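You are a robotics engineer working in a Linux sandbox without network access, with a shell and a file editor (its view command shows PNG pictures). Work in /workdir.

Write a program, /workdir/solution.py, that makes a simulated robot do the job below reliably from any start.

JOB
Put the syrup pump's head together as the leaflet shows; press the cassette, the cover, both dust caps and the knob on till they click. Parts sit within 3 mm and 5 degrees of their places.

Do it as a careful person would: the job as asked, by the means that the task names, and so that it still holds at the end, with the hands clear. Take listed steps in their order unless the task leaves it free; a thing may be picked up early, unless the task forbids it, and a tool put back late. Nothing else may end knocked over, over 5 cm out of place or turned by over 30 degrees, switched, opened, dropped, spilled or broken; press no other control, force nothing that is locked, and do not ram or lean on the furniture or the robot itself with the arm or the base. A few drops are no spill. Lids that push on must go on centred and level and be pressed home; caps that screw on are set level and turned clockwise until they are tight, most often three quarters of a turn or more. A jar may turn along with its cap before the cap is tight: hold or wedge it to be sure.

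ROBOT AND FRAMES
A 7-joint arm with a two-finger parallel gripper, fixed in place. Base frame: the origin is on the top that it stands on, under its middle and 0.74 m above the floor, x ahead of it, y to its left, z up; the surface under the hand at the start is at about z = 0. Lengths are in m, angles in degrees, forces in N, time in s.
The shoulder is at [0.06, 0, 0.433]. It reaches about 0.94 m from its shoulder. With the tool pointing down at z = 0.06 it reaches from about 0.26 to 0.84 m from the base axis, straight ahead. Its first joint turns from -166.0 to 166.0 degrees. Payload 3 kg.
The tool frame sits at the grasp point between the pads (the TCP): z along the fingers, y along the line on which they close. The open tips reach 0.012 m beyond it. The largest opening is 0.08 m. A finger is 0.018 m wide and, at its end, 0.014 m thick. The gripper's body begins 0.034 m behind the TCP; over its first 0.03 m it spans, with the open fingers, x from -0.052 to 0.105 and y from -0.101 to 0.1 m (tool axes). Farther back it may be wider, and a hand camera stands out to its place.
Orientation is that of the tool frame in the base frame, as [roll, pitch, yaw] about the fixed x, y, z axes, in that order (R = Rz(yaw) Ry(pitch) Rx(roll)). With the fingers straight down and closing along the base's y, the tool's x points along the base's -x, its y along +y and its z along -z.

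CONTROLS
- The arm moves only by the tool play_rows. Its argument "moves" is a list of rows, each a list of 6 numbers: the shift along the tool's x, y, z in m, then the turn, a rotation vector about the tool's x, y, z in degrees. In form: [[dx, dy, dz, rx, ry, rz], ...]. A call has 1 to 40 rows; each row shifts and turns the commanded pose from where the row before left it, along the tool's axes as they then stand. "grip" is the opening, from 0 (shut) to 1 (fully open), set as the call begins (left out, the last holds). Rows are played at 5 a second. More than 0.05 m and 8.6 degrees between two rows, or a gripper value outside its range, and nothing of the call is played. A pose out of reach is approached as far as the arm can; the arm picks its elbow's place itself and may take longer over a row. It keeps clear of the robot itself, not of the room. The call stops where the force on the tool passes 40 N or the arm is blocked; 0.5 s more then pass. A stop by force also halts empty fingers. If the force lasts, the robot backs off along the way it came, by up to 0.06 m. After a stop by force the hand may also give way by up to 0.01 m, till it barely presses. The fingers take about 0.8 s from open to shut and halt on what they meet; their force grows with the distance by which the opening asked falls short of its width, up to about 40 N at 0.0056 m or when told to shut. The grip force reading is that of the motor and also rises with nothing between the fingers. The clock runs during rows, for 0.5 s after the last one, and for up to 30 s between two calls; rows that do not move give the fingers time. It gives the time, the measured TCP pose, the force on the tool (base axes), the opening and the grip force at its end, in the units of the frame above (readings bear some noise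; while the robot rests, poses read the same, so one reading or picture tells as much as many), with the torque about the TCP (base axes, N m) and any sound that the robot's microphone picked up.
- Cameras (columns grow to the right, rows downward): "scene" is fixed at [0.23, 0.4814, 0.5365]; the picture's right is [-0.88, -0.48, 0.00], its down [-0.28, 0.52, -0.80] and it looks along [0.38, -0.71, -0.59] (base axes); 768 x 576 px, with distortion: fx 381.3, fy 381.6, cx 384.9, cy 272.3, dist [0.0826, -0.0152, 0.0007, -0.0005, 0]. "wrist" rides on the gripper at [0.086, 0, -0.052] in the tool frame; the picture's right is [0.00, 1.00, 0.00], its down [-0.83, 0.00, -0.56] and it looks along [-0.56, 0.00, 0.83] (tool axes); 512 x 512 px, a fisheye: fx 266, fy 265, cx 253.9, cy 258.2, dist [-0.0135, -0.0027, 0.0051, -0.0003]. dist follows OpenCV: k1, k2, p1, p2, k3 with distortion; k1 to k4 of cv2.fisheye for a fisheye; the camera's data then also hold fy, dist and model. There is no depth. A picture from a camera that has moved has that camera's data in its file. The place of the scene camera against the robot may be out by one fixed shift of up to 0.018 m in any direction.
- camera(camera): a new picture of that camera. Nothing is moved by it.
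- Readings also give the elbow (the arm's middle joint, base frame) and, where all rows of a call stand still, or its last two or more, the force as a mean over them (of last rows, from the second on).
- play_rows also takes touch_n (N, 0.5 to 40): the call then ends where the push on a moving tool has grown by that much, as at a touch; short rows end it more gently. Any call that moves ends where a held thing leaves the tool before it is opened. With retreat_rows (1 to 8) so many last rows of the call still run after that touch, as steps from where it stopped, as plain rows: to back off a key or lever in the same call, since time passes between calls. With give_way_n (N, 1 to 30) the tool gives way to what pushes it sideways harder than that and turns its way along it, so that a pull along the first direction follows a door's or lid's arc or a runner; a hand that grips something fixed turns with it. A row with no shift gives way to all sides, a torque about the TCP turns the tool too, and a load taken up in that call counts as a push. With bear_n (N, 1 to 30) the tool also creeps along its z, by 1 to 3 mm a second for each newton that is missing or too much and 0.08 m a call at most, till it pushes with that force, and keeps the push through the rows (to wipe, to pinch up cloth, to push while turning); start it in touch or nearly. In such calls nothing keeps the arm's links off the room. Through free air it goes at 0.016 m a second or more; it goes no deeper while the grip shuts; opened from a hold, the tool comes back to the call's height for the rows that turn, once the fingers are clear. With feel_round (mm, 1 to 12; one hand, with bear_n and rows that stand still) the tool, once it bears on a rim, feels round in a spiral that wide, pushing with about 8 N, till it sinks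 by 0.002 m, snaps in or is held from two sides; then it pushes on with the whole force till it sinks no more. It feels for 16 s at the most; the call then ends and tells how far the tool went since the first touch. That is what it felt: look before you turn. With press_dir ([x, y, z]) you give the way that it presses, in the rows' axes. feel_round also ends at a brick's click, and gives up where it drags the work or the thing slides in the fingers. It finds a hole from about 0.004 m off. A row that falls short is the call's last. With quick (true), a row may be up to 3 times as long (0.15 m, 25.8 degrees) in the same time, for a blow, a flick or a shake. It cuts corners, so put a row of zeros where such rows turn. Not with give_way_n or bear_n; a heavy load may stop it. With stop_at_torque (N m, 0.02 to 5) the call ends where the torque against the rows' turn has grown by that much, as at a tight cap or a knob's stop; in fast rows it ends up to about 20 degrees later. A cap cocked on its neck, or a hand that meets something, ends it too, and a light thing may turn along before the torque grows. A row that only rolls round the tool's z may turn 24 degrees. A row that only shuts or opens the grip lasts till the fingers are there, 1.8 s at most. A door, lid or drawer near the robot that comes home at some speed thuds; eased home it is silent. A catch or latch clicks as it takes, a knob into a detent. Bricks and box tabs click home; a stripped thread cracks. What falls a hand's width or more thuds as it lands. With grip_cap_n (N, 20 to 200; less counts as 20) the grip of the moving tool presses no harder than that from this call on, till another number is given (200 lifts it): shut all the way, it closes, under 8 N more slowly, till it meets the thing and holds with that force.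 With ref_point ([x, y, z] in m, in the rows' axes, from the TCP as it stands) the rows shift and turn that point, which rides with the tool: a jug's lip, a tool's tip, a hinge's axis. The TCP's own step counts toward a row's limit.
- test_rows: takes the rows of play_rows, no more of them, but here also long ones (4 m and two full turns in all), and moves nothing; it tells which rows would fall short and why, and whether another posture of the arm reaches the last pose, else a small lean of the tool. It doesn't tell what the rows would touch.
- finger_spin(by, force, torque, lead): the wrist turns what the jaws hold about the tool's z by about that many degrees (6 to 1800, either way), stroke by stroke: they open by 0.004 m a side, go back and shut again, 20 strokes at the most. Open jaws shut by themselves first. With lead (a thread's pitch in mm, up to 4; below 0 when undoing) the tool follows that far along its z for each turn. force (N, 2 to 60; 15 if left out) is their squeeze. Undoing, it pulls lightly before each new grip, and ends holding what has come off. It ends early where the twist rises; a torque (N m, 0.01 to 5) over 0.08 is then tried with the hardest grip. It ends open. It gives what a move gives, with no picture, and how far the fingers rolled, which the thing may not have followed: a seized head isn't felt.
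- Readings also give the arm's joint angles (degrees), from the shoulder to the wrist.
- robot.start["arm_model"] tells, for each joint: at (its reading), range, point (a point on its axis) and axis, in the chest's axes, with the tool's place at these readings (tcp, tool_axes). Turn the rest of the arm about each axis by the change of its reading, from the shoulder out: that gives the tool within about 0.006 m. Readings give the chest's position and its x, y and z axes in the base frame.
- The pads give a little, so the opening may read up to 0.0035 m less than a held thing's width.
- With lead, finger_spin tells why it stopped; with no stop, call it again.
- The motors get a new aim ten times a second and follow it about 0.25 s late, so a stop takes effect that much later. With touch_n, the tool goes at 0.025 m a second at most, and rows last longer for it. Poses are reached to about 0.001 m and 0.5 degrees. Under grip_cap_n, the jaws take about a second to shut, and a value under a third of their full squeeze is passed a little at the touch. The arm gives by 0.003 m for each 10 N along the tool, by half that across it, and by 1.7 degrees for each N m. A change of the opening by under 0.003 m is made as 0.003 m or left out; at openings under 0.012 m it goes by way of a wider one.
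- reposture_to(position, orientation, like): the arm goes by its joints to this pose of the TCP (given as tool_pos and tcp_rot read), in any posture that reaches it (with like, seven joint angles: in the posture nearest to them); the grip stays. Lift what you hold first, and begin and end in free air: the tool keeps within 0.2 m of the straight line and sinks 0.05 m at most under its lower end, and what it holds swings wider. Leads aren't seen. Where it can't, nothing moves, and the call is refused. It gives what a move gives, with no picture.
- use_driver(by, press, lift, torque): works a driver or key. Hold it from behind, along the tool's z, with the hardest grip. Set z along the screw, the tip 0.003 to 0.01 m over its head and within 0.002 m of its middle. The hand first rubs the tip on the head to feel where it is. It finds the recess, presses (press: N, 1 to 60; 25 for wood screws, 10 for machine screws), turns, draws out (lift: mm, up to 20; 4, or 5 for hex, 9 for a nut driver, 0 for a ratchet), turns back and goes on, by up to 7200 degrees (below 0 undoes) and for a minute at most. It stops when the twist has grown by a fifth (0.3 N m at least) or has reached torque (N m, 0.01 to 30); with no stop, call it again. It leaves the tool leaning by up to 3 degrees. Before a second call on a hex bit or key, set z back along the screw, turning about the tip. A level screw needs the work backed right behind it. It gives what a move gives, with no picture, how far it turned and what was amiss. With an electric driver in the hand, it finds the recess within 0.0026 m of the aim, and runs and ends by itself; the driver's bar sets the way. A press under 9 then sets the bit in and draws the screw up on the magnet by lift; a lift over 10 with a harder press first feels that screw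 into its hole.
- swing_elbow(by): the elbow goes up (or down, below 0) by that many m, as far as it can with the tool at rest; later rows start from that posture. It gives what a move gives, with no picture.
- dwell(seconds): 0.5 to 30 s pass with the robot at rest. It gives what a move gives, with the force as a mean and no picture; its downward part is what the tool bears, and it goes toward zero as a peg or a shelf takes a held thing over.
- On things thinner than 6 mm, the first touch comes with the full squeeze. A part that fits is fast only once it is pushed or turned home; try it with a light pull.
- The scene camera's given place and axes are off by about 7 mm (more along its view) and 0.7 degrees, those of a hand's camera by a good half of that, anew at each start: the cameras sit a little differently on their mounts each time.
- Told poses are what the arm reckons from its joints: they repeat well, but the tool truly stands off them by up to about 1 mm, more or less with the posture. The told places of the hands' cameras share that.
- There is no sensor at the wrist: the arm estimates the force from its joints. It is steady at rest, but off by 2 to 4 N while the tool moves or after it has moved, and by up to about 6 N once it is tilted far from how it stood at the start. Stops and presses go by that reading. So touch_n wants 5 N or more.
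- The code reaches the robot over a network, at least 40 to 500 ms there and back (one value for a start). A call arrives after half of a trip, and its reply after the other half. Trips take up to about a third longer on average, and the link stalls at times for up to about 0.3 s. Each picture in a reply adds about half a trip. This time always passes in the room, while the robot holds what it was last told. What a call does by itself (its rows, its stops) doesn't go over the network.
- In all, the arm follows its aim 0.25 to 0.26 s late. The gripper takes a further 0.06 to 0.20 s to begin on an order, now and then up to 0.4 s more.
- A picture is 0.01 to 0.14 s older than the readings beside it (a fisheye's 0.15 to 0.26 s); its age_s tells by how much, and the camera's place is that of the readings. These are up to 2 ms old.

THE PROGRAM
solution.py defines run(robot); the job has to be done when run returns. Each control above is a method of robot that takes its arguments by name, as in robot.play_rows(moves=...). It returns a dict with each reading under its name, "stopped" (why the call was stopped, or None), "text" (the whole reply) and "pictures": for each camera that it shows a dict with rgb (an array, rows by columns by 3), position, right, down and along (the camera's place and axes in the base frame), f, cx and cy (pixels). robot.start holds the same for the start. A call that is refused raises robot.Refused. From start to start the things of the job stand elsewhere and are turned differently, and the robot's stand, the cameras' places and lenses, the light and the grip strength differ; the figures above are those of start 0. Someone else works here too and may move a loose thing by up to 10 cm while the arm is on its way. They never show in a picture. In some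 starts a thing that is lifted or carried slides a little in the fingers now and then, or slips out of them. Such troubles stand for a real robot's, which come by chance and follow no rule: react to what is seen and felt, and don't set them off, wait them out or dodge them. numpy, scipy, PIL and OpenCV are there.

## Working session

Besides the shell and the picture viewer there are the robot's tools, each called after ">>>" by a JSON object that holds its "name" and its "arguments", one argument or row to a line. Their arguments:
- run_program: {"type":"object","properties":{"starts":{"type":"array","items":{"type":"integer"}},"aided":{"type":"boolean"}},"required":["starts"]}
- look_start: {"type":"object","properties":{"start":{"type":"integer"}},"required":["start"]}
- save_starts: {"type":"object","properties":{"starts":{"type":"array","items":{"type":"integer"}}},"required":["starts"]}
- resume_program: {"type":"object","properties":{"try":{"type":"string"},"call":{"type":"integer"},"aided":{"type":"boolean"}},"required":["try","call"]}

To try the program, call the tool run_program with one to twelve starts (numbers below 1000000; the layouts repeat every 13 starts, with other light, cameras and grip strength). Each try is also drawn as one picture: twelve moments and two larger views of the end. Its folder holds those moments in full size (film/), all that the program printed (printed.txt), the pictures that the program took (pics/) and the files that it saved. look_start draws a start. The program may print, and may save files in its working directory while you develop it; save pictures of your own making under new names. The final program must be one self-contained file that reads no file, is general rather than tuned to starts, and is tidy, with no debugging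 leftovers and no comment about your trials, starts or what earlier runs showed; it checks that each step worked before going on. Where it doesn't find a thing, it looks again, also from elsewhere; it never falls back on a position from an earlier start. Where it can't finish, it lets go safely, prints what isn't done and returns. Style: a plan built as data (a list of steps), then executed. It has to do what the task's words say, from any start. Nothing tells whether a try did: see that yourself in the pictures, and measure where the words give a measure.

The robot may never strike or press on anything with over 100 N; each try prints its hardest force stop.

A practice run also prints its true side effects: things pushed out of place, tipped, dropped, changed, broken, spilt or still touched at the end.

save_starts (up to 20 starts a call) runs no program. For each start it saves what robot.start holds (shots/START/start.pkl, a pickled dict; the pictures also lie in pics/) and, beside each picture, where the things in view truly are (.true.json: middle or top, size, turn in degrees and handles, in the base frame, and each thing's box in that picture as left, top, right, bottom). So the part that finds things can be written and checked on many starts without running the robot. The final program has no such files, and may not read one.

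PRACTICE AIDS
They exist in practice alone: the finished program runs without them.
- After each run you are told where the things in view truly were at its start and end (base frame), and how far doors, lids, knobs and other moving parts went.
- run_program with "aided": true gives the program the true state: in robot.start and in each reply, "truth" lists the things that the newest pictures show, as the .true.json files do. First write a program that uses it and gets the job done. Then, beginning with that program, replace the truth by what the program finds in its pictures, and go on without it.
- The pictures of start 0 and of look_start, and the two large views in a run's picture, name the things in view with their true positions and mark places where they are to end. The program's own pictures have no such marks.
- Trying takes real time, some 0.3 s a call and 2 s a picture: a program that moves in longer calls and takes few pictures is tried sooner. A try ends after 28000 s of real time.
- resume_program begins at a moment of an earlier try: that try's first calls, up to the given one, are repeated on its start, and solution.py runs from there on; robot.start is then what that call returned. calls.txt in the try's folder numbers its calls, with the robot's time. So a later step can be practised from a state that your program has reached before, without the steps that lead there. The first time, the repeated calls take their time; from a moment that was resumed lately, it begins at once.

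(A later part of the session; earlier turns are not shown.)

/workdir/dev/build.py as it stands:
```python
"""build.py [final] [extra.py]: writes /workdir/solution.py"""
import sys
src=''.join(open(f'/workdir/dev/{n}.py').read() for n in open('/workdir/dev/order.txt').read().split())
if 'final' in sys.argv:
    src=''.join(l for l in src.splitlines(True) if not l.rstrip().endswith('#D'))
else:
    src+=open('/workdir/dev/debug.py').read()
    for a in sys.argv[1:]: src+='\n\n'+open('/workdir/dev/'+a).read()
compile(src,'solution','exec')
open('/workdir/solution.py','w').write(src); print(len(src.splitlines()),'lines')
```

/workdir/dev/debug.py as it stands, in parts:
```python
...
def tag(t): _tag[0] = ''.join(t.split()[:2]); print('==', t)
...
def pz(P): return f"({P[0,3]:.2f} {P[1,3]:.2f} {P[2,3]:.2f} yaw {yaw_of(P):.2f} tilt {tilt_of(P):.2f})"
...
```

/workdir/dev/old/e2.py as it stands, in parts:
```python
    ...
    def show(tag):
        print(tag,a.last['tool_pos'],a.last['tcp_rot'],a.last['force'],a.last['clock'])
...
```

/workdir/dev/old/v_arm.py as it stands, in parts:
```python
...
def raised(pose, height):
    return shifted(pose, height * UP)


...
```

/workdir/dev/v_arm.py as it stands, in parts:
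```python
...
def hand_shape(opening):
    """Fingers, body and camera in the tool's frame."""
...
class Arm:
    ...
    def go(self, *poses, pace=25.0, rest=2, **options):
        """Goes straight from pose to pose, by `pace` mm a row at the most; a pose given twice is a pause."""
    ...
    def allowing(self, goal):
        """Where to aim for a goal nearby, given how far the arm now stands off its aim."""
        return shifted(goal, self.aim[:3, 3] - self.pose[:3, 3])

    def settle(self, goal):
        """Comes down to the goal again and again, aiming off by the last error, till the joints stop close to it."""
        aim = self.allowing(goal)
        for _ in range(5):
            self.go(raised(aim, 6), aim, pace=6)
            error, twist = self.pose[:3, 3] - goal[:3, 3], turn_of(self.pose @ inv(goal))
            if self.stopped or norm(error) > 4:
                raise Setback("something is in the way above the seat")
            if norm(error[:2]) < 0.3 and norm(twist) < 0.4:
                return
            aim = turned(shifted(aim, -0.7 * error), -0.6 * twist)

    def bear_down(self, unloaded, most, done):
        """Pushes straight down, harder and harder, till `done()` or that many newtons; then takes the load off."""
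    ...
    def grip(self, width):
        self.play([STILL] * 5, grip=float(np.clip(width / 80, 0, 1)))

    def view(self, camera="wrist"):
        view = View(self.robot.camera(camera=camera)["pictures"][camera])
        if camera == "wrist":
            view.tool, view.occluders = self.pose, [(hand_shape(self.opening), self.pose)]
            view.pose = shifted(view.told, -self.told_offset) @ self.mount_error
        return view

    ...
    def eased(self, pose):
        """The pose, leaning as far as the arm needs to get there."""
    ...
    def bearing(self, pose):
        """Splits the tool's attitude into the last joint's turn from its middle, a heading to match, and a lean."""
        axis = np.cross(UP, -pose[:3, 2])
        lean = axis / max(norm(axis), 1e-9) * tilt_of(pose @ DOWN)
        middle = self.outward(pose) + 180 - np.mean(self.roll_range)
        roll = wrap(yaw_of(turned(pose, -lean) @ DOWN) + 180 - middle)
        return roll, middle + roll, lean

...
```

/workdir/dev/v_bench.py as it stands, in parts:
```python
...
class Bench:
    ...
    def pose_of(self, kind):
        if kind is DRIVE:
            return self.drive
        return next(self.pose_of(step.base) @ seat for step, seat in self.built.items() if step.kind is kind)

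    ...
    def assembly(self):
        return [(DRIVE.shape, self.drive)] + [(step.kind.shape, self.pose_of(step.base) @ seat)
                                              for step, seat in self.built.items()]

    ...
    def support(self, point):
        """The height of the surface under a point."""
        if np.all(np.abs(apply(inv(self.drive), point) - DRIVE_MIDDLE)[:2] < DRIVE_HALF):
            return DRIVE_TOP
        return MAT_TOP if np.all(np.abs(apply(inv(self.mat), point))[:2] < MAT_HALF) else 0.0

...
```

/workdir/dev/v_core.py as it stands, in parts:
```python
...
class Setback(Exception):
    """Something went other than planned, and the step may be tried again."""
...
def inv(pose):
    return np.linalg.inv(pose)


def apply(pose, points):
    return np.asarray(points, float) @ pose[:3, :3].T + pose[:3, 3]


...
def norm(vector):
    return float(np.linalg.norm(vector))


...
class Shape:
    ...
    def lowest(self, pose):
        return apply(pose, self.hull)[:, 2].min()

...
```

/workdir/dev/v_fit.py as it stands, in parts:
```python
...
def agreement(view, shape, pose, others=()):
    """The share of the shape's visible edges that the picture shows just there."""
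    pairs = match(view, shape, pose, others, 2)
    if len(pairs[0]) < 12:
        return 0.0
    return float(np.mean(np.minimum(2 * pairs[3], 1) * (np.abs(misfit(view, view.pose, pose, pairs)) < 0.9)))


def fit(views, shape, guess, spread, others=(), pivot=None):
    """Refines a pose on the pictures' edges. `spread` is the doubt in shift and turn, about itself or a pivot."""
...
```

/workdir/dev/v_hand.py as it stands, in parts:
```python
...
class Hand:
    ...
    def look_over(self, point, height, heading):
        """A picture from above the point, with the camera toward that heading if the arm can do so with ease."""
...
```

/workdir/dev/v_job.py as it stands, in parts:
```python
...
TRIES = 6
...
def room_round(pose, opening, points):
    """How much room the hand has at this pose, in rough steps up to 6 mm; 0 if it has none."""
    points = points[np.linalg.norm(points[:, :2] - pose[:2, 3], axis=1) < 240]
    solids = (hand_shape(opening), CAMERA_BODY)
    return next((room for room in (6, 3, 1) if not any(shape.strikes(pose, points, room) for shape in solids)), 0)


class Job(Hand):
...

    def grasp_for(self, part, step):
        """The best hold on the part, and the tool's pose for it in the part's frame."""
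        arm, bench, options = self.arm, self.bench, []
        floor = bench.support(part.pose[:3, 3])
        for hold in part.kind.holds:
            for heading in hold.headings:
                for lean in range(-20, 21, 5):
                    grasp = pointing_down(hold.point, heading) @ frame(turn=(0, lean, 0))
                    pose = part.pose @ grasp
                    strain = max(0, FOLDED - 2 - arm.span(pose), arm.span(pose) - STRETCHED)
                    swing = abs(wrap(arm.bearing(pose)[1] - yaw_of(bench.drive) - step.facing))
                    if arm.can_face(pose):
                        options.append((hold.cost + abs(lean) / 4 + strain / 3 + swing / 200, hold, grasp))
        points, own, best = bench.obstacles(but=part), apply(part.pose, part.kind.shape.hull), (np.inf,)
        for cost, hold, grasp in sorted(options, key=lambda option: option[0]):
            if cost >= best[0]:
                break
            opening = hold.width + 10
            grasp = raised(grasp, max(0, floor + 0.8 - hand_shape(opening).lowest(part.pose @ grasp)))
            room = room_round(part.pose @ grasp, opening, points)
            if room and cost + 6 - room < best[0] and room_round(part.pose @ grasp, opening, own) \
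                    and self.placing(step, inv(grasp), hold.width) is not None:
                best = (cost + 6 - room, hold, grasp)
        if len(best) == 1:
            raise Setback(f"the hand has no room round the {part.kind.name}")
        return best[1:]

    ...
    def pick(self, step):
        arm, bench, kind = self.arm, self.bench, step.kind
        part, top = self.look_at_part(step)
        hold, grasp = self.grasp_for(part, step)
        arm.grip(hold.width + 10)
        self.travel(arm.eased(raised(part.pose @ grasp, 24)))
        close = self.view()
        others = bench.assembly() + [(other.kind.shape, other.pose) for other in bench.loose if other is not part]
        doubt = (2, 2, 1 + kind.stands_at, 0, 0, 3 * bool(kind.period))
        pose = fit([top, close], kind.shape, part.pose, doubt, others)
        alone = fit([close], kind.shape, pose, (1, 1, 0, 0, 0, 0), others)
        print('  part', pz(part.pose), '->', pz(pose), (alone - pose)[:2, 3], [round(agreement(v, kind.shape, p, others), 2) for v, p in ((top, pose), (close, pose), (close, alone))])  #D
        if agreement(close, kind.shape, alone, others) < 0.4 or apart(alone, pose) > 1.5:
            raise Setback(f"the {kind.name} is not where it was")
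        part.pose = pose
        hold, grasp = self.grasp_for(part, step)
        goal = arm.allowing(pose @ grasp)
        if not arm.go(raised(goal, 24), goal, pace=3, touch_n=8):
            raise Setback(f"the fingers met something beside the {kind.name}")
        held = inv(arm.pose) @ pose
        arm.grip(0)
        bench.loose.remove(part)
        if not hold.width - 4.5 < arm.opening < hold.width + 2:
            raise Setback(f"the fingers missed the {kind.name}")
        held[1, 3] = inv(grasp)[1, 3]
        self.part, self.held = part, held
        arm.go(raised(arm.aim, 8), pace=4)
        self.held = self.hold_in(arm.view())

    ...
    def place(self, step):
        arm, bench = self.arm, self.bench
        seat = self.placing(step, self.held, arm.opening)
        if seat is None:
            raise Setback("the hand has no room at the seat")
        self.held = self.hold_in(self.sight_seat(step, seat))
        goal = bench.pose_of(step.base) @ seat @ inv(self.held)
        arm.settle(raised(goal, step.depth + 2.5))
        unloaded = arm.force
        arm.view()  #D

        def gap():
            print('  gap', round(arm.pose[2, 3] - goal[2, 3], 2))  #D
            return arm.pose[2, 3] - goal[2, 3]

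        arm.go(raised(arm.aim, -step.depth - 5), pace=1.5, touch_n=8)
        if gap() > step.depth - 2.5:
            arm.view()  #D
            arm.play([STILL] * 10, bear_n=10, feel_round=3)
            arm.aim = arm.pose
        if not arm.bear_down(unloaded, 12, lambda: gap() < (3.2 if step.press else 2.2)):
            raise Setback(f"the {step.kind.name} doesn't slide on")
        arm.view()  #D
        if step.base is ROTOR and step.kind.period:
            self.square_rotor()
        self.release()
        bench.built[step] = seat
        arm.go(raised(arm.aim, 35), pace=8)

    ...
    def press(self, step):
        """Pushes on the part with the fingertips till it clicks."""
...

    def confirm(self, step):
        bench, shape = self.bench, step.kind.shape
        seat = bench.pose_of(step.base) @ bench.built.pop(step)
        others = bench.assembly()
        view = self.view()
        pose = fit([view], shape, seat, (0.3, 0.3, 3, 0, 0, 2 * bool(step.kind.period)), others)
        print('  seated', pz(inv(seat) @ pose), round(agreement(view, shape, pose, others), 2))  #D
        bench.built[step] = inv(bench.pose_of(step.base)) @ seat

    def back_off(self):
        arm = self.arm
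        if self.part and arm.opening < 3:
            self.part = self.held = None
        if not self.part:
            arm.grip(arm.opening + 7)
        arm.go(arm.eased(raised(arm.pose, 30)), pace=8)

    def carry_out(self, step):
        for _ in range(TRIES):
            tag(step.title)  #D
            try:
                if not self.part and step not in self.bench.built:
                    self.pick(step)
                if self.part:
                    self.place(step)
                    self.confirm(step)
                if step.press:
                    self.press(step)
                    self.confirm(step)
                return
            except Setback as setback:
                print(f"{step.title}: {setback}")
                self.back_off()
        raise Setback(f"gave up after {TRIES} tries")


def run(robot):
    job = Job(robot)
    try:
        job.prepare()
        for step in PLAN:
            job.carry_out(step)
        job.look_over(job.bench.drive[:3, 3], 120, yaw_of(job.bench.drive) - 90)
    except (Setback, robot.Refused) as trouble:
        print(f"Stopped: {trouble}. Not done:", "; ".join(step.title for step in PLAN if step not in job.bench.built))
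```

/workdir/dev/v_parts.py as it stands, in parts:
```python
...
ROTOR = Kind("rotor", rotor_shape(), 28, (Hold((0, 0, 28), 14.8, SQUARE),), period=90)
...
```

```bash
cd /workdir/runs; awk '/== rotor/{n++} n<2' 009_start5/printed.txt | grep -v loose | cut -c1-200 | tail -42; echo; awk '/== third/{n++} n<2' 009_start12/printed.txt | grep -v 'loose\|view' | cut -c1-170 | awk '/== rotor/{f=1} f || /cal/' | grep -v 'F\[.*o[0-9.]* J.*zzz' | sed 's/ r\[[^]]*\]//' | tail -85
```

```text
== rotor onto the shaft
   . t75.1 p[ 601.9 -114.1   98.4] e[-0.8  0.2  1.1] r[-0.1  0.1 -0.1] F[ 0.5 -2.2  1.4] o80.0 J[-43, 42, 28, 120, -43, 28, -162]
   . t76.3 p[ 601.9 -114.1   98.4] e[-0.8  0.2  1.1] r[ 0.   0.1 -0.1] F[ 0.6 -2.2  1.3] o80.0 J[-43, 42, 28, 120, -43, 28, -162]
   view 11
   . t80.7 p[ 601.9 -114.1   98.4] e[-0.8  0.2  1.1] r[ 0.   0.1 -0.1] F[ 0.5 -2.   1.5] o25.3 J[-43, 42, 28, 120, -43, 28, -162]
   . t83.6 p[ 672.3 -114.7   63. ] e[-1.1  0.1  0.8] r[-0.1 -0.1  0.1] F[ 0.4 -0.6 -0.2] o25.3 J[-38, 54, 26, 103, -42, 33, -164]
   view 12
  part (673.41 -114.85 10.19 yaw 179.70 tilt 0.00) -> (673.44 -114.62 10.21 yaw 179.49 tilt 0.00) [-0.02  0.09] [0.72, 0.87, 0.88]
   . t87.2 p[ 673.6 -114.4   38.3] e[-1.   0.4  0.9] r[-0.1 -0.1 -0.2] F[ 0.2 -1.2  1.3] o25.3 J[-36, 58, 25, 100, -43, 32, -164]
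   . t89.4 p[ 673.7 -114.5   38.5] e[-0.9  0.3  1.1] r[-0.1 -0.1 -0.2] F[ 0.2 -1.3  1.5] o14.5 J[-36, 58, 25, 100, -43, 32, -164]
   . t91.1 p[ 673.9 -114.4   46.1] e[-0.7  0.4  0.7] r[-0.1 -0.1 -0.2] F[-0.3 -1.3 -0.5] o14.5 J[-36, 57, 25, 101, -42, 32, -164]
   view 13 [pump rotor in tool [ 0.1  0.6 11.1] tilt 0]
  held [-0.2   0.   28.09] -> [-0.55  0.21 28.2 ] [-0.24 -0.28  0.33] 0.77
   . t96.8 p[ 394.1 -107.3  133.5] e[-1.3  0.3  1.2] r[-0.1 -0.1  0.1] F[ 0.6 -2.9 -0.4] o14.5 J[-54, 18, 24, 158, -52, 9, -158]
   view 14 [pump rotor in tool [-0.1  0.7 11.5] tilt 0]
  base (520.18 -124.48 72.30 yaw 179.05 tilt 0.00) -> (520.21 -124.46 72.34 yaw 179.04 tilt 0.00) 1.0
   . t100.7 p[ 519.3 -123.5  145.2] e[-1.3  0.8  1.1] r[-0.2  0.3  0.1] F[ 0.5 -2.3  0.3] o14.5 J[-54, 28, 32, 138, -40, 23, -166]
   view 15 [pump rotor in tool [-0.3  0.5 11.2] tilt 0]
  base (520.21 -124.47 72.40 yaw 179.03 tilt 0.00) [1.0, 0.86]
  held [-0.55  0.21 28.2 ] -> [-0.5   0.27 28.12] [ 0.04 -0.43  0.56] 0.61
   . t103.2 p[ 520.5 -124.9  132.4] e[-1.1  0.2  1. ] r[0.  0.  0.1] F[ 0.4 -2.7  0. ] o14.5 J[-52, 30, 30, 138, -43, 21, -164]
   . t105.1 p[ 520.3 -124.7  132.7] e[-1.2 -0.1  1.2] r[0.  0.  0.1] F[ 0.  -1.1 -0.4] o14.5 J[-52, 30, 30, 138, -42, 21, -164]
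   . t106.7 p[ 520.7 -123.9  132.6] e[-0.8  0.4  1.3] r[0.  0.  0.2] F[ 0.1 -0.2  0.5] o14.5 J[-52, 30, 30, 138, -43, 21, -164]
   . t108.4 p[ 520.6 -124.1  132.8] e[-0.6  0.4  1.5] r[0.  0.  0.2] F[-0.3 -1.7  0.5] o14.5 J[-52, 30, 30, 138, -42, 21, -164]
   . t110.0 p[ 520.3 -124.3  132.6] e[-0.7  0.3  1.5] r[0.  0.  0.2] F[-0.4 -2.   1.5] o14.5 J[-52, 30, 30, 138, -43, 21, -164]
   view 16 [pump rotor in tool [ 0.5  0.7 11.6] tilt 1]
   . t112.7 p[ 520.2 -124.5  121.2] e[-0.8  0.1 23.1] r[0.  0.  0.2] F[ 0.2 -2.2  1.9] o0.0 J[-50, 31, 28, 137, -44, 20, -163] stopped in row 8: the held thing left the tool; the commanded pose is now
  gap 19.17
  gap 19.17
   . t114.2 p[ 520.1 -124.4  120.2] e[-0.2  0.1  0.5] r[0. 0. 0.] F[-0.1 -1.9  2.1] o0.0 J[-50, 31, 28, 137, -45, 20, -163]
  gap 18.17
   . t115.7 p[ 520.3 -124.5  120. ] e[0.  0.  1.8] r[0. 0. 0.] F[-1.3 -1.5  7.5] o0.0 J[-50, 32, 28, 137, -45, 20, -163]
  gap 17.97
   . t117.1 p[ 520.3 -124.5  120. ] e[ 0.1 -0.   3.3] r[ 0.   0.1 -0. ] F[-2.5 -1.4 10.6] o0.0 J[-50, 32, 28, 137, -45, 20, -163]
  gap 17.97
   . t118.5 p[ 520.3 -124.5  120. ] e[ 0.3 -0.1  4.8] r[-0.1  0.  -0. ] F[-1.8 -1.7 15.3] o0.0 J[-50, 31, 28, 137, -45, 20, -163]
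  gap 17.97
   . t120.0 p[ 520.2 -124.5  120.1] e[-0.1  0.   0.1] r[0. 0. 0.] F[ 0.1 -2.   1.9] o0.0 J[-50, 32, 28, 137, -45, 20, -163]
  gap 18.07
rotor onto the shaft: the rotor doesn't slide on
   . t122.0 p[ 520.2 -124.5  120.2] e[-0.1  0.   0.2] r[0. 0. 0.] F[ 0.1 -1.8  1.7] o6.0 J[-50, 31, 28, 137, -45, 20, -163]
   . t124.1 p[ 520.3 -124.7  150. ] e[ 0.1 -0.2 -0.2] r[0. 0. 0.] F[-0.3 -0.7  0.8] o6.0 J[-55, 27, 34, 139, -40, 22, -167]

   . t68.8 p[ 557.4 -124.9   98.1] e[ 0.  -0.3  1.1] F[-0.5  1.4 -0.1] o79.9 J[-24, 34, 8, 131, -15, 17, -183]
   . t69.8 p[ 557.4 -124.9   98.2] e[ 0.  -0.3  1.2] F[-0.5  1.4  0. ] o79.9 J[-24, 34, 8, 131, -15, 17, -183]
   . t73.5 p[ 557.4 -124.9   98.2] e[ 0.  -0.3  1.2] F[-0.8  1.6  0. ] o24.4 J[-24, 34, 8, 131, -15, 17, -183]
   . t76.0 p[ 627.8 -125.4   63.4] e[ 0.1 -0.2  1.3] F[ 0.5  0.7 -0.4] o24.4 J[-22, 45, 8, 114, -16, 22, -182]
  part (627.66 -125.21 10.06 yaw -179.97 tilt 0.00) -> (627.68 -125.13 10.31 yaw 179.87 tilt 0.00) [-0.1   0.06] [0.8, 0.85, 0.87]
   . t78.9 p[ 627.4 -124.8   37.9] e[-0.1  0.1  0.9] F[1.3 0.7 1.8] o24.4 J[-22, 49, 8, 112, -16, 20, -181]
   . t80.7 p[ 627.4 -124.8   38. ] e[-0.1  0.1  1. ] F[1.4 0.8 1.9] o14.5 J[-22, 49, 8, 112, -16, 20, -181]
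   . t82.0 p[ 627.6 -124.9   45.7] e[0.1 0.  0.7] F[ 1.  -1.4 -0.3] o14.5 J[-22, 48, 8, 113, -16, 20, -181]
  held [ 0.23  0.   27.59] -> [ 0.28  0.59 27.15] [-0.28  0.02  0.3 ] 0.75
   . t91.0 p[ 420.1 -191.7  133.8] e[ 0.3 -0.8  1.5] F[ 0.8 -0.5 -0.9] o14.5 J[18, 25, -36, 148, 54, 18, 22]
   . t91.9 p[ 420.1 -191.7  133.6] e[ 0.3 -0.8  1.3] F[ 1.4 -0.5 -0.9] o14.5 J[18, 25, -36, 148, 54, 18, 23]
  base (474.62 -136.34 72.30 yaw 179.53 tilt 0.00) -> (474.65 -136.18 72.36 yaw 179.64 tilt 0.00) 0.88
   . t100.8 p[ 474.4 -136.   144.7] e[ 0.1 -0.1  1.7] F[ 1.1 -1.1 -0.9] o14.5 J[-29, 19, 9, 148, -9, 14, -192]
   . t102.0 p[ 474.4 -136.1  144.7] e[ 0.1 -0.2  1.7] F[ 0.3  0.3 -1.9] o14.5 J[-29, 19, 9, 148, -10, 14, -192]
  base (474.59 -136.29 72.35 yaw 179.58 tilt 0.00) [0.88, 0.93]
  held [ 0.28  0.59 27.15] -> [-0.07  0.39 27.58] [ 0.16 -0.69  0.42] 0.65
   . t103.6 p[ 474.2 -136.1  132.2] e[-0.  -0.2  2. ] F[ 1.6  1.  -1.6] o14.5 J[-27, 21, 6, 148, -8, 11, -193]
   . t108.6 p[ 474.3 -135.9  101.9] e[ 0.1 -0.   4.7] F[ 1.3 -1.  -0.9] o14.5 J[-27, 27, 5, 146, -14, 7, -189] stopped in row 22: the force on the tool 
  gap 0.48
  gap 0.48
   . t109.8 p[ 474.3 -136.   102. ] e[ 0.  -0.1  0.1] F[ 1.2 -0.9 -0.8] o14.5 J[-27, 27, 6, 146, -14, 7, -189]
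  gap 0.58
   . t111.6 p[ 474.3 -135.9  101.9] e[0. 0. 0.] F[ 1.2 -0.5 -0.7] o19.5 J[-27, 27, 6, 146, -14, 7, -189]
   . t113.6 p[ 474.3 -135.8  136.8] e[ 0.   0.1 -0.1] F[-0.9  0.6 -1.6] o19.5 J[-30, 20, 9, 148, -12, 12, -190]
  seated (-0.03 -0.63 0.25 yaw 0.81 tilt 0.00) 0.87
== first roller onto its pin
   . t119.3 p[773.   34.7  61.9] e[-0.4  1.4 -0.5] F[ 0.6 -0.3  1.1] o19.5 J[16, 63, -16, 78, 22, 42, -53]
   . t121.9 p[773.   34.7  62. ] e[-0.4  1.4 -0.4] F[ 0.7 -0.3  1.1] o25.4 J[16, 63, -16, 78, 22, 42, -53]
   . t124.5 p[723.2 -15.1  50.3] e[-0.1  0.7 -0. ] F[ 1.  -0.8  1.4] o25.4 J[13, 57, -15, 93, 23, 33, -60]
  part (723.34 -15.85 10.31 yaw 179.58 tilt 0.00) -> (723.42 -15.81 9.68 yaw 179.58 tilt 0.00) [-0.09 -0.19] [0.92, 0.81, 0.79]
   . t127.6 p[723.4 -14.9  25.5] e[-0.2  1.7 -0.2] F[-1.1  0.1  0.1] o25.4 J[12, 60, -14, 90, 23, 32, -60]
   . t129.5 p[723.5 -14.9  25.5] e[-0.1  1.7 -0.2] F[-0.3 -0.7  0.2] o14.9 J[12, 60, -14, 90, 23, 32, -60]
   . t130.9 p[723.1 -15.   33. ] e[-0.5  1.6 -0.7] F[0.5 0.4 0.2] o14.9 J[12, 59, -14, 91, 23, 32, -60]
  held [ 0.62  0.   15.82] -> [ 0.62 -0.06 15.41] [-0.  0. -0.] 0.57
   . t134.8 p[524.3 -85.8 133.5] e[-0.   1.2 -0.3] F[-0.7  0.1 -1. ] o14.9 J[12, 25, -18, 140, 26, 18, -74]
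  base (474.59 -136.29 73.85 yaw 179.58 tilt 0.00) -> (474.97 -135.93 74.21 yaw -179.90 tilt 0.00) 0.78
   . t137.7 p[ 461.3 -149.   132.3] e[ 0.   0.6 -0.3] F[-1.4  0.4 -0.3] o14.9 J[1, 22, -16, 148, 27, 13, -86]
  base (475.00 -135.95 74.11 yaw 179.92 tilt 0.00) [0.8, 0.72]
  held [ 0.62 -0.06 15.41] -> [ 0.62 -0.06 15.52] [ 0. -0.  0.] 0.65
   . t139.1 p[ 461.5 -149.3  121.1] e[ 0.3  0.9 -0.3] F[1.1 0.  0.6] o14.9 J[-1, 24, -14, 147, 29, 11, -87]
   . t140.9 p[ 461.1 -149.4  121.3] e[ 0.1  1.  -0.2] F[ 1.1  0.  -0.4] o14.9 J[-1, 24, -14, 147, 29, 11, -87]
   . t145.6 p[ 461.2 -150.2   94. ] e[0.2 0.2 1.5] F[-0.8  0.7 -0.2] o14.9 J[-5, 29, -9, 145, 32, 8, -90] stopped in row 20: the force on the tool changed 
  gap -0.63
  gap -0.63
   . t146.7 p[ 461.2 -150.2   94. ] e[0. 0. 0.] F[-0.7  0.6 -0.7] o14.9 J[-5, 29, -9, 145, 32, 8, -90]
  gap -0.63
   . t148.6 p[ 461.2 -150.2   93.9] e[ 0.   0.  -0.1] F[-0.8  0.7 -1. ] o20.8 J[-5, 29, -9, 145, 32, 8, -90]
   . t150.5 p[ 461.2 -149.4  128.7] e[ 0.   0.8 -0.3] F[ 0.3  0.4 -0.8] o20.8 J[0, 22, -15, 148, 27, 12, -86]
  seated (0.12 0.53 -0.66 yaw 0.00 tilt 0.00) 0.94
== second roller onto its pin
   . t156.0 p[543.8 -14.2  76.8] e[ 0.5  0.4 -0.8] F[ 1.1 -0.5 -1.1] o20.8 J[-10, 35, 5, 135, -17, 11, -168]
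   . t158.8 p[543.8 -14.3  76.8] e[ 0.5  0.3 -0.8] F[ 1.3 -0.5 -1.1] o25.7 J[-10, 35, 5, 135, -17, 11, -168]
   . t161.4 p[613.9 -14.8  50.3] e[ 0.3  0.4 -0.4] F[-0.7 -0.6  0.8] o25.7 J[-10, 44, 7, 119, -16, 17, -169]
  part (613.62 -15.25 10.67 yaw 179.58 tilt 0.00) -> (613.56 -15.19 10.09 yaw 179.58 tilt 0.00) [-0.05  0.11] [0.89, 0.66, 0.65]
   . t164.3 p[613.8 -15.1  26.3] e[ 0.5  0.5 -0.2] F[ 0.   0.3 -0.9] o25.7 J[-10, 48, 6, 117, -17, 16, -168]
   . t166.2 p[613.8 -15.1  26.2] e[ 0.5  0.5 -0.3] F[-0.6 -0.3 -0.2] o15.2 J[-10, 48, 6, 117, -17, 16, -168]
   . t167.6 p[613.9 -14.9  33.9] e[ 0.6  0.7 -0.6] F[ 0.2  0.9 -1.4] o15.2 J[-10, 47, 6, 118, -17, 16, -168]
  held [-0.21  0.   16.21] -> [-0.21  0.34 15.43] [ 0. -0. -0.] 0.54
   . t171.7 p[425.7 -85.2 134.3] e[-0.1  0.9  0.2] F[ 2.1 -0.3 -1.5] o15.2 J[-16, 16, 2, 158, -4, 6, -145]
  base (475.00 -135.95 74.11 yaw 179.92 tilt 0.00) -> (474.63 -136.06 74.10 yaw 179.93 tilt 0.00) 0.67
   . t174.6 p[ 489.1 -149.8  132.1] e[-0.1  0.3 -0.4] F[-1.   0.  -0.5] o15.2 J[-20, 22, 1, 144, -1, 14, -153]
  base (474.62 -136.06 74.02 yaw 179.64 tilt 0.00) [0.62, 0.79]
  held [-0.21  0.34 15.43] -> [-0.21  0.61 15.39] [ 0. -0. -0.] 0.65
   . t176.1 p[ 488.8 -149.6  121.4] e[-0.6  0.7  0.1] F[ 0.5 -1.8  0.2] o15.2 J[-20, 24, 1, 144, -1, 12, -152]
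   . t177.4 p[ 488.9 -149.8  121.2] e[-0.9  0.8  0.2] F[ 0.  -0.8 -1.6] o15.2 J[-20, 24, 1, 143, -2, 13, -152]
   . t178.8 p[ 490.  -150.1  120.6] e[-0.1  0.6 -0.2] F[ 0.8 -0.2  0.2] o15.2 J[-20, 25, 0, 143, -2, 12, -152]
   . t180.3 p[ 489.2 -150.1  121.2] e[-0.4  0.5  0.2] F[ 0.5 -1.  -0.3] o15.2 J[-20, 24, 0, 144, -2, 12, -152]
   . t185.3 p[ 489.3 -150.2   95.2] e[-0.3  0.4  3.2] F[-0.3 -0.3  1.8] o15.2 J[-20, 29, 0, 142, -3, 9, -151] stopped in row 22: the force on the tool c
  gap 0.79
  gap 0.79
   . t186.4 p[ 489.3 -150.2   95.2] e[0. 0. 0.] F[-0.1 -0.3  2. ] o15.2 J[-20, 29, 0, 142, -3, 9, -151]
  gap 0.79
   . t188.2 p[ 489.3 -150.2   95.1] e[ 0.   0.  -0.1] F[ 0.  -0.1  1.3] o21.1 J[-20, 29, 0, 142, -3, 9, -151]
   . t190.2 p[ 489.4 -150.4  130. ] e[ 0.1 -0.2 -0.2] F[ 0.3  0.3 -0.8] o21.1 J[-21, 23, 1, 144, -3, 13, -151]
  seated (-0.18 -0.12 0.14 yaw -0.00 tilt 0.00) 0.68
== third roller onto its pin
   . t193.9 p[601.  -33.   62.8] e[-0.2  0.1 -0.4] F[ 0.6  0.4 -1. ] o21.1 J[-16, 42, 9, 122, -22, 17, -183]
   . t196.6 p[601.  -33.   62.8] e[-0.2  0.1 -0.4] F[ 0.7  0.5 -1.1] o26.1 J[-16, 42, 9, 122, -22, 17, -183]
   . t199.1 p[668.4 -15.5  50.8] e[-0.1  0.  -0.3] F[ 0.6 -0.2 -0.6] o26.1 J[-14, 50, 11, 107, -20, 25, -182]
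  part (668.54 -15.51 11.07 yaw 179.58 tilt 0.00) -> (668.35 -15.46 10.07 yaw 179.58 tilt 0.00) [-0.18  0.37] [0.91, 0.57, 0.74]
   . t201.5 p[668.7 -16.7  50.3] e[ 0.2 -1.2 24. ] F[-0.8 -0.6 -0.8] o26.1 J[-59, 84, 63, 101, -89, 62, -209] out of reach, approached as far as the arm
   . t203.3 p[669.  -15.4  50.3] e[ 0.5  0.1 24. ] F[-0.3  0.1 -0.2] o0.0 J[-58, 83, 63, 101, -88, 62, -209]
third roller onto its pin: the fingers missed the roller
   . t205.2 p[669.  -15.4  50.2] e[ 0.5  0.1 23.9] F[-0.4  0.2 -0.4] o5.9 J[-58, 83, 63, 101, -88, 62, -209]
   . t207.6 p[669.2 -15.7 104.2] e[ 0.2 -0.3 24. ] F[ 1.5  0.1 -0.5] o5.9 J[-61, 79, 67, 105, -85, 65, -204]
```

```bash
cd /workdir/dev; python3 - <<'E'
s=open('v_job.py').read()
s=s.replace('''        part.pose = pose
        hold, grasp = self.grasp_for(part, step)
        goal = arm.allowing(pose @ grasp)
''','''        part.pose = pose
        goal = arm.allowing(self.off_the_floor(pose @ grasp))
''')
s=s.replace('''            opening = hold.width + 10
            grasp = raised(grasp, max(0, floor + 0.8 - hand_shape(opening).lowest(part.pose @ grasp)))
            room = room_round(part.pose @ grasp, opening, points)
            if room and cost + 6 - room < best[0] and room_round(part.pose @ grasp, opening, own) \\
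''','''            pose, opening = self.off_the_floor(part.pose @ grasp), hold.width + 10
            room = room_round(pose, opening, points)
            if room and cost + 6 - room < best[0] and room_round(pose, opening, own) \\
''')
s=s.replace('''        floor = bench.support(part.pose[:3, 3])
''','')
s=s.replace('''    def grasp_for(self''','''    def off_the_floor(self, pose):
        return raised(pose, max(0, self.bench.support(pose[:3, 3]) + 1.8 - hand_shape(0).lowest(pose)))

    def grasp_for(self''')
a=s.index("    def confirm(self"); b=s.index("def run(")
s=s[:a]+'''    def confirm(self, step):
        """Checks on pictures from where the hand is and from above that the part sits on its seat."""
        bench, shape = self.bench, step.kind.shape
        seat = bench.pose_of(step.base) @ bench.built[step]
        views = [self.view(), self.look_over(apply(seat, step.kind.landmark), 65, self.arm.bearing(self.arm.aim)[1])]
        del bench.built[step]
        others = bench.assembly()
        pose = fit(views, shape, seat, (0.5, 0.5, 3, 0, 0, 2 * bool(step.kind.period)), others)
        shown = max(agreement(view, shape, pose, others) for view in views)
        print('  seated', pz(inv(seat) @ pose), [round(agreement(view, shape, pose, others), 2) for view in views])  #D
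        if shown < 0.5 or norm(pose[:3, 3] - seat[:3, 3]) > 3.5:
            raise Setback(f"the {step.kind.name} is not on its seat")
        bench.built[step] = inv(bench.pose_of(step.base)) @ seat

    def back_off(self):
        arm = self.arm
        if self.part and arm.opening < 3:
            self.part = self.held = None
        if not self.part:
            arm.grip(arm.opening + 7)
        arm.go(arm.eased(raised(arm.pose, 30)), pace=8)

    def carry_out(self, step):
        for _ in range(TRIES):
            tag(step.title)  #D
            try:
                if not self.part and step not in self.bench.built:
                    self.pick(step)
                if self.part:
                    self.place(step)
                if step.press:
                    self.confirm(step)
                    self.press(step)
                return self.confirm(step)
            except Setback as setback:
                print(f"{step.title}: {setback}")
                self.back_off()
                if 'left' in str(setback) or 'not on' in str(setback): self.view(); self.look_over(self.arm.pose[:3, 3] * (1, 1, 0), 150, 180); raise  #D
        raise Setback(f"gave up after {TRIES} tries")


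'''+s[b:]
s=s.replace('''        if gap() > step.depth - 2.5:''','''        if arm.opening > 3 and gap() > step.depth - 2.5:''')
s=s.replace('''        if not arm.bear_down(unloaded, 12,''','''        if arm.opening > 3 and not arm.bear_down(unloaded, 12,''')
s=s.replace('''        if step.base is ROTOR and step.kind.period:''','''        if arm.opening > 3 and step.base is ROTOR and step.kind.period:''')
open('v_job.py','w').write(s)
s=open('v_arm.py').read()
s=s.replace('''            if self.stopped or norm(error) > 4:
                raise Setback("something is in the way above the seat")''','''            if self.stopped or norm(error) > 4:
                raise Setback(self.stopped or "something is in the way above the seat")''')
open('v_arm.py','w').write(s)
E
python3 build.py; cat > show.sh <<'E'
#!/bin/bash
# show.sh run : condensed log
grep -v '^   \. \|^   view\|loose\|^  drive\|^  cal (' /workdir/runs/$1/printed.txt | cut -c1-${2:-170}
E
chmod +x show.sh
```

```text
1303 lines
```

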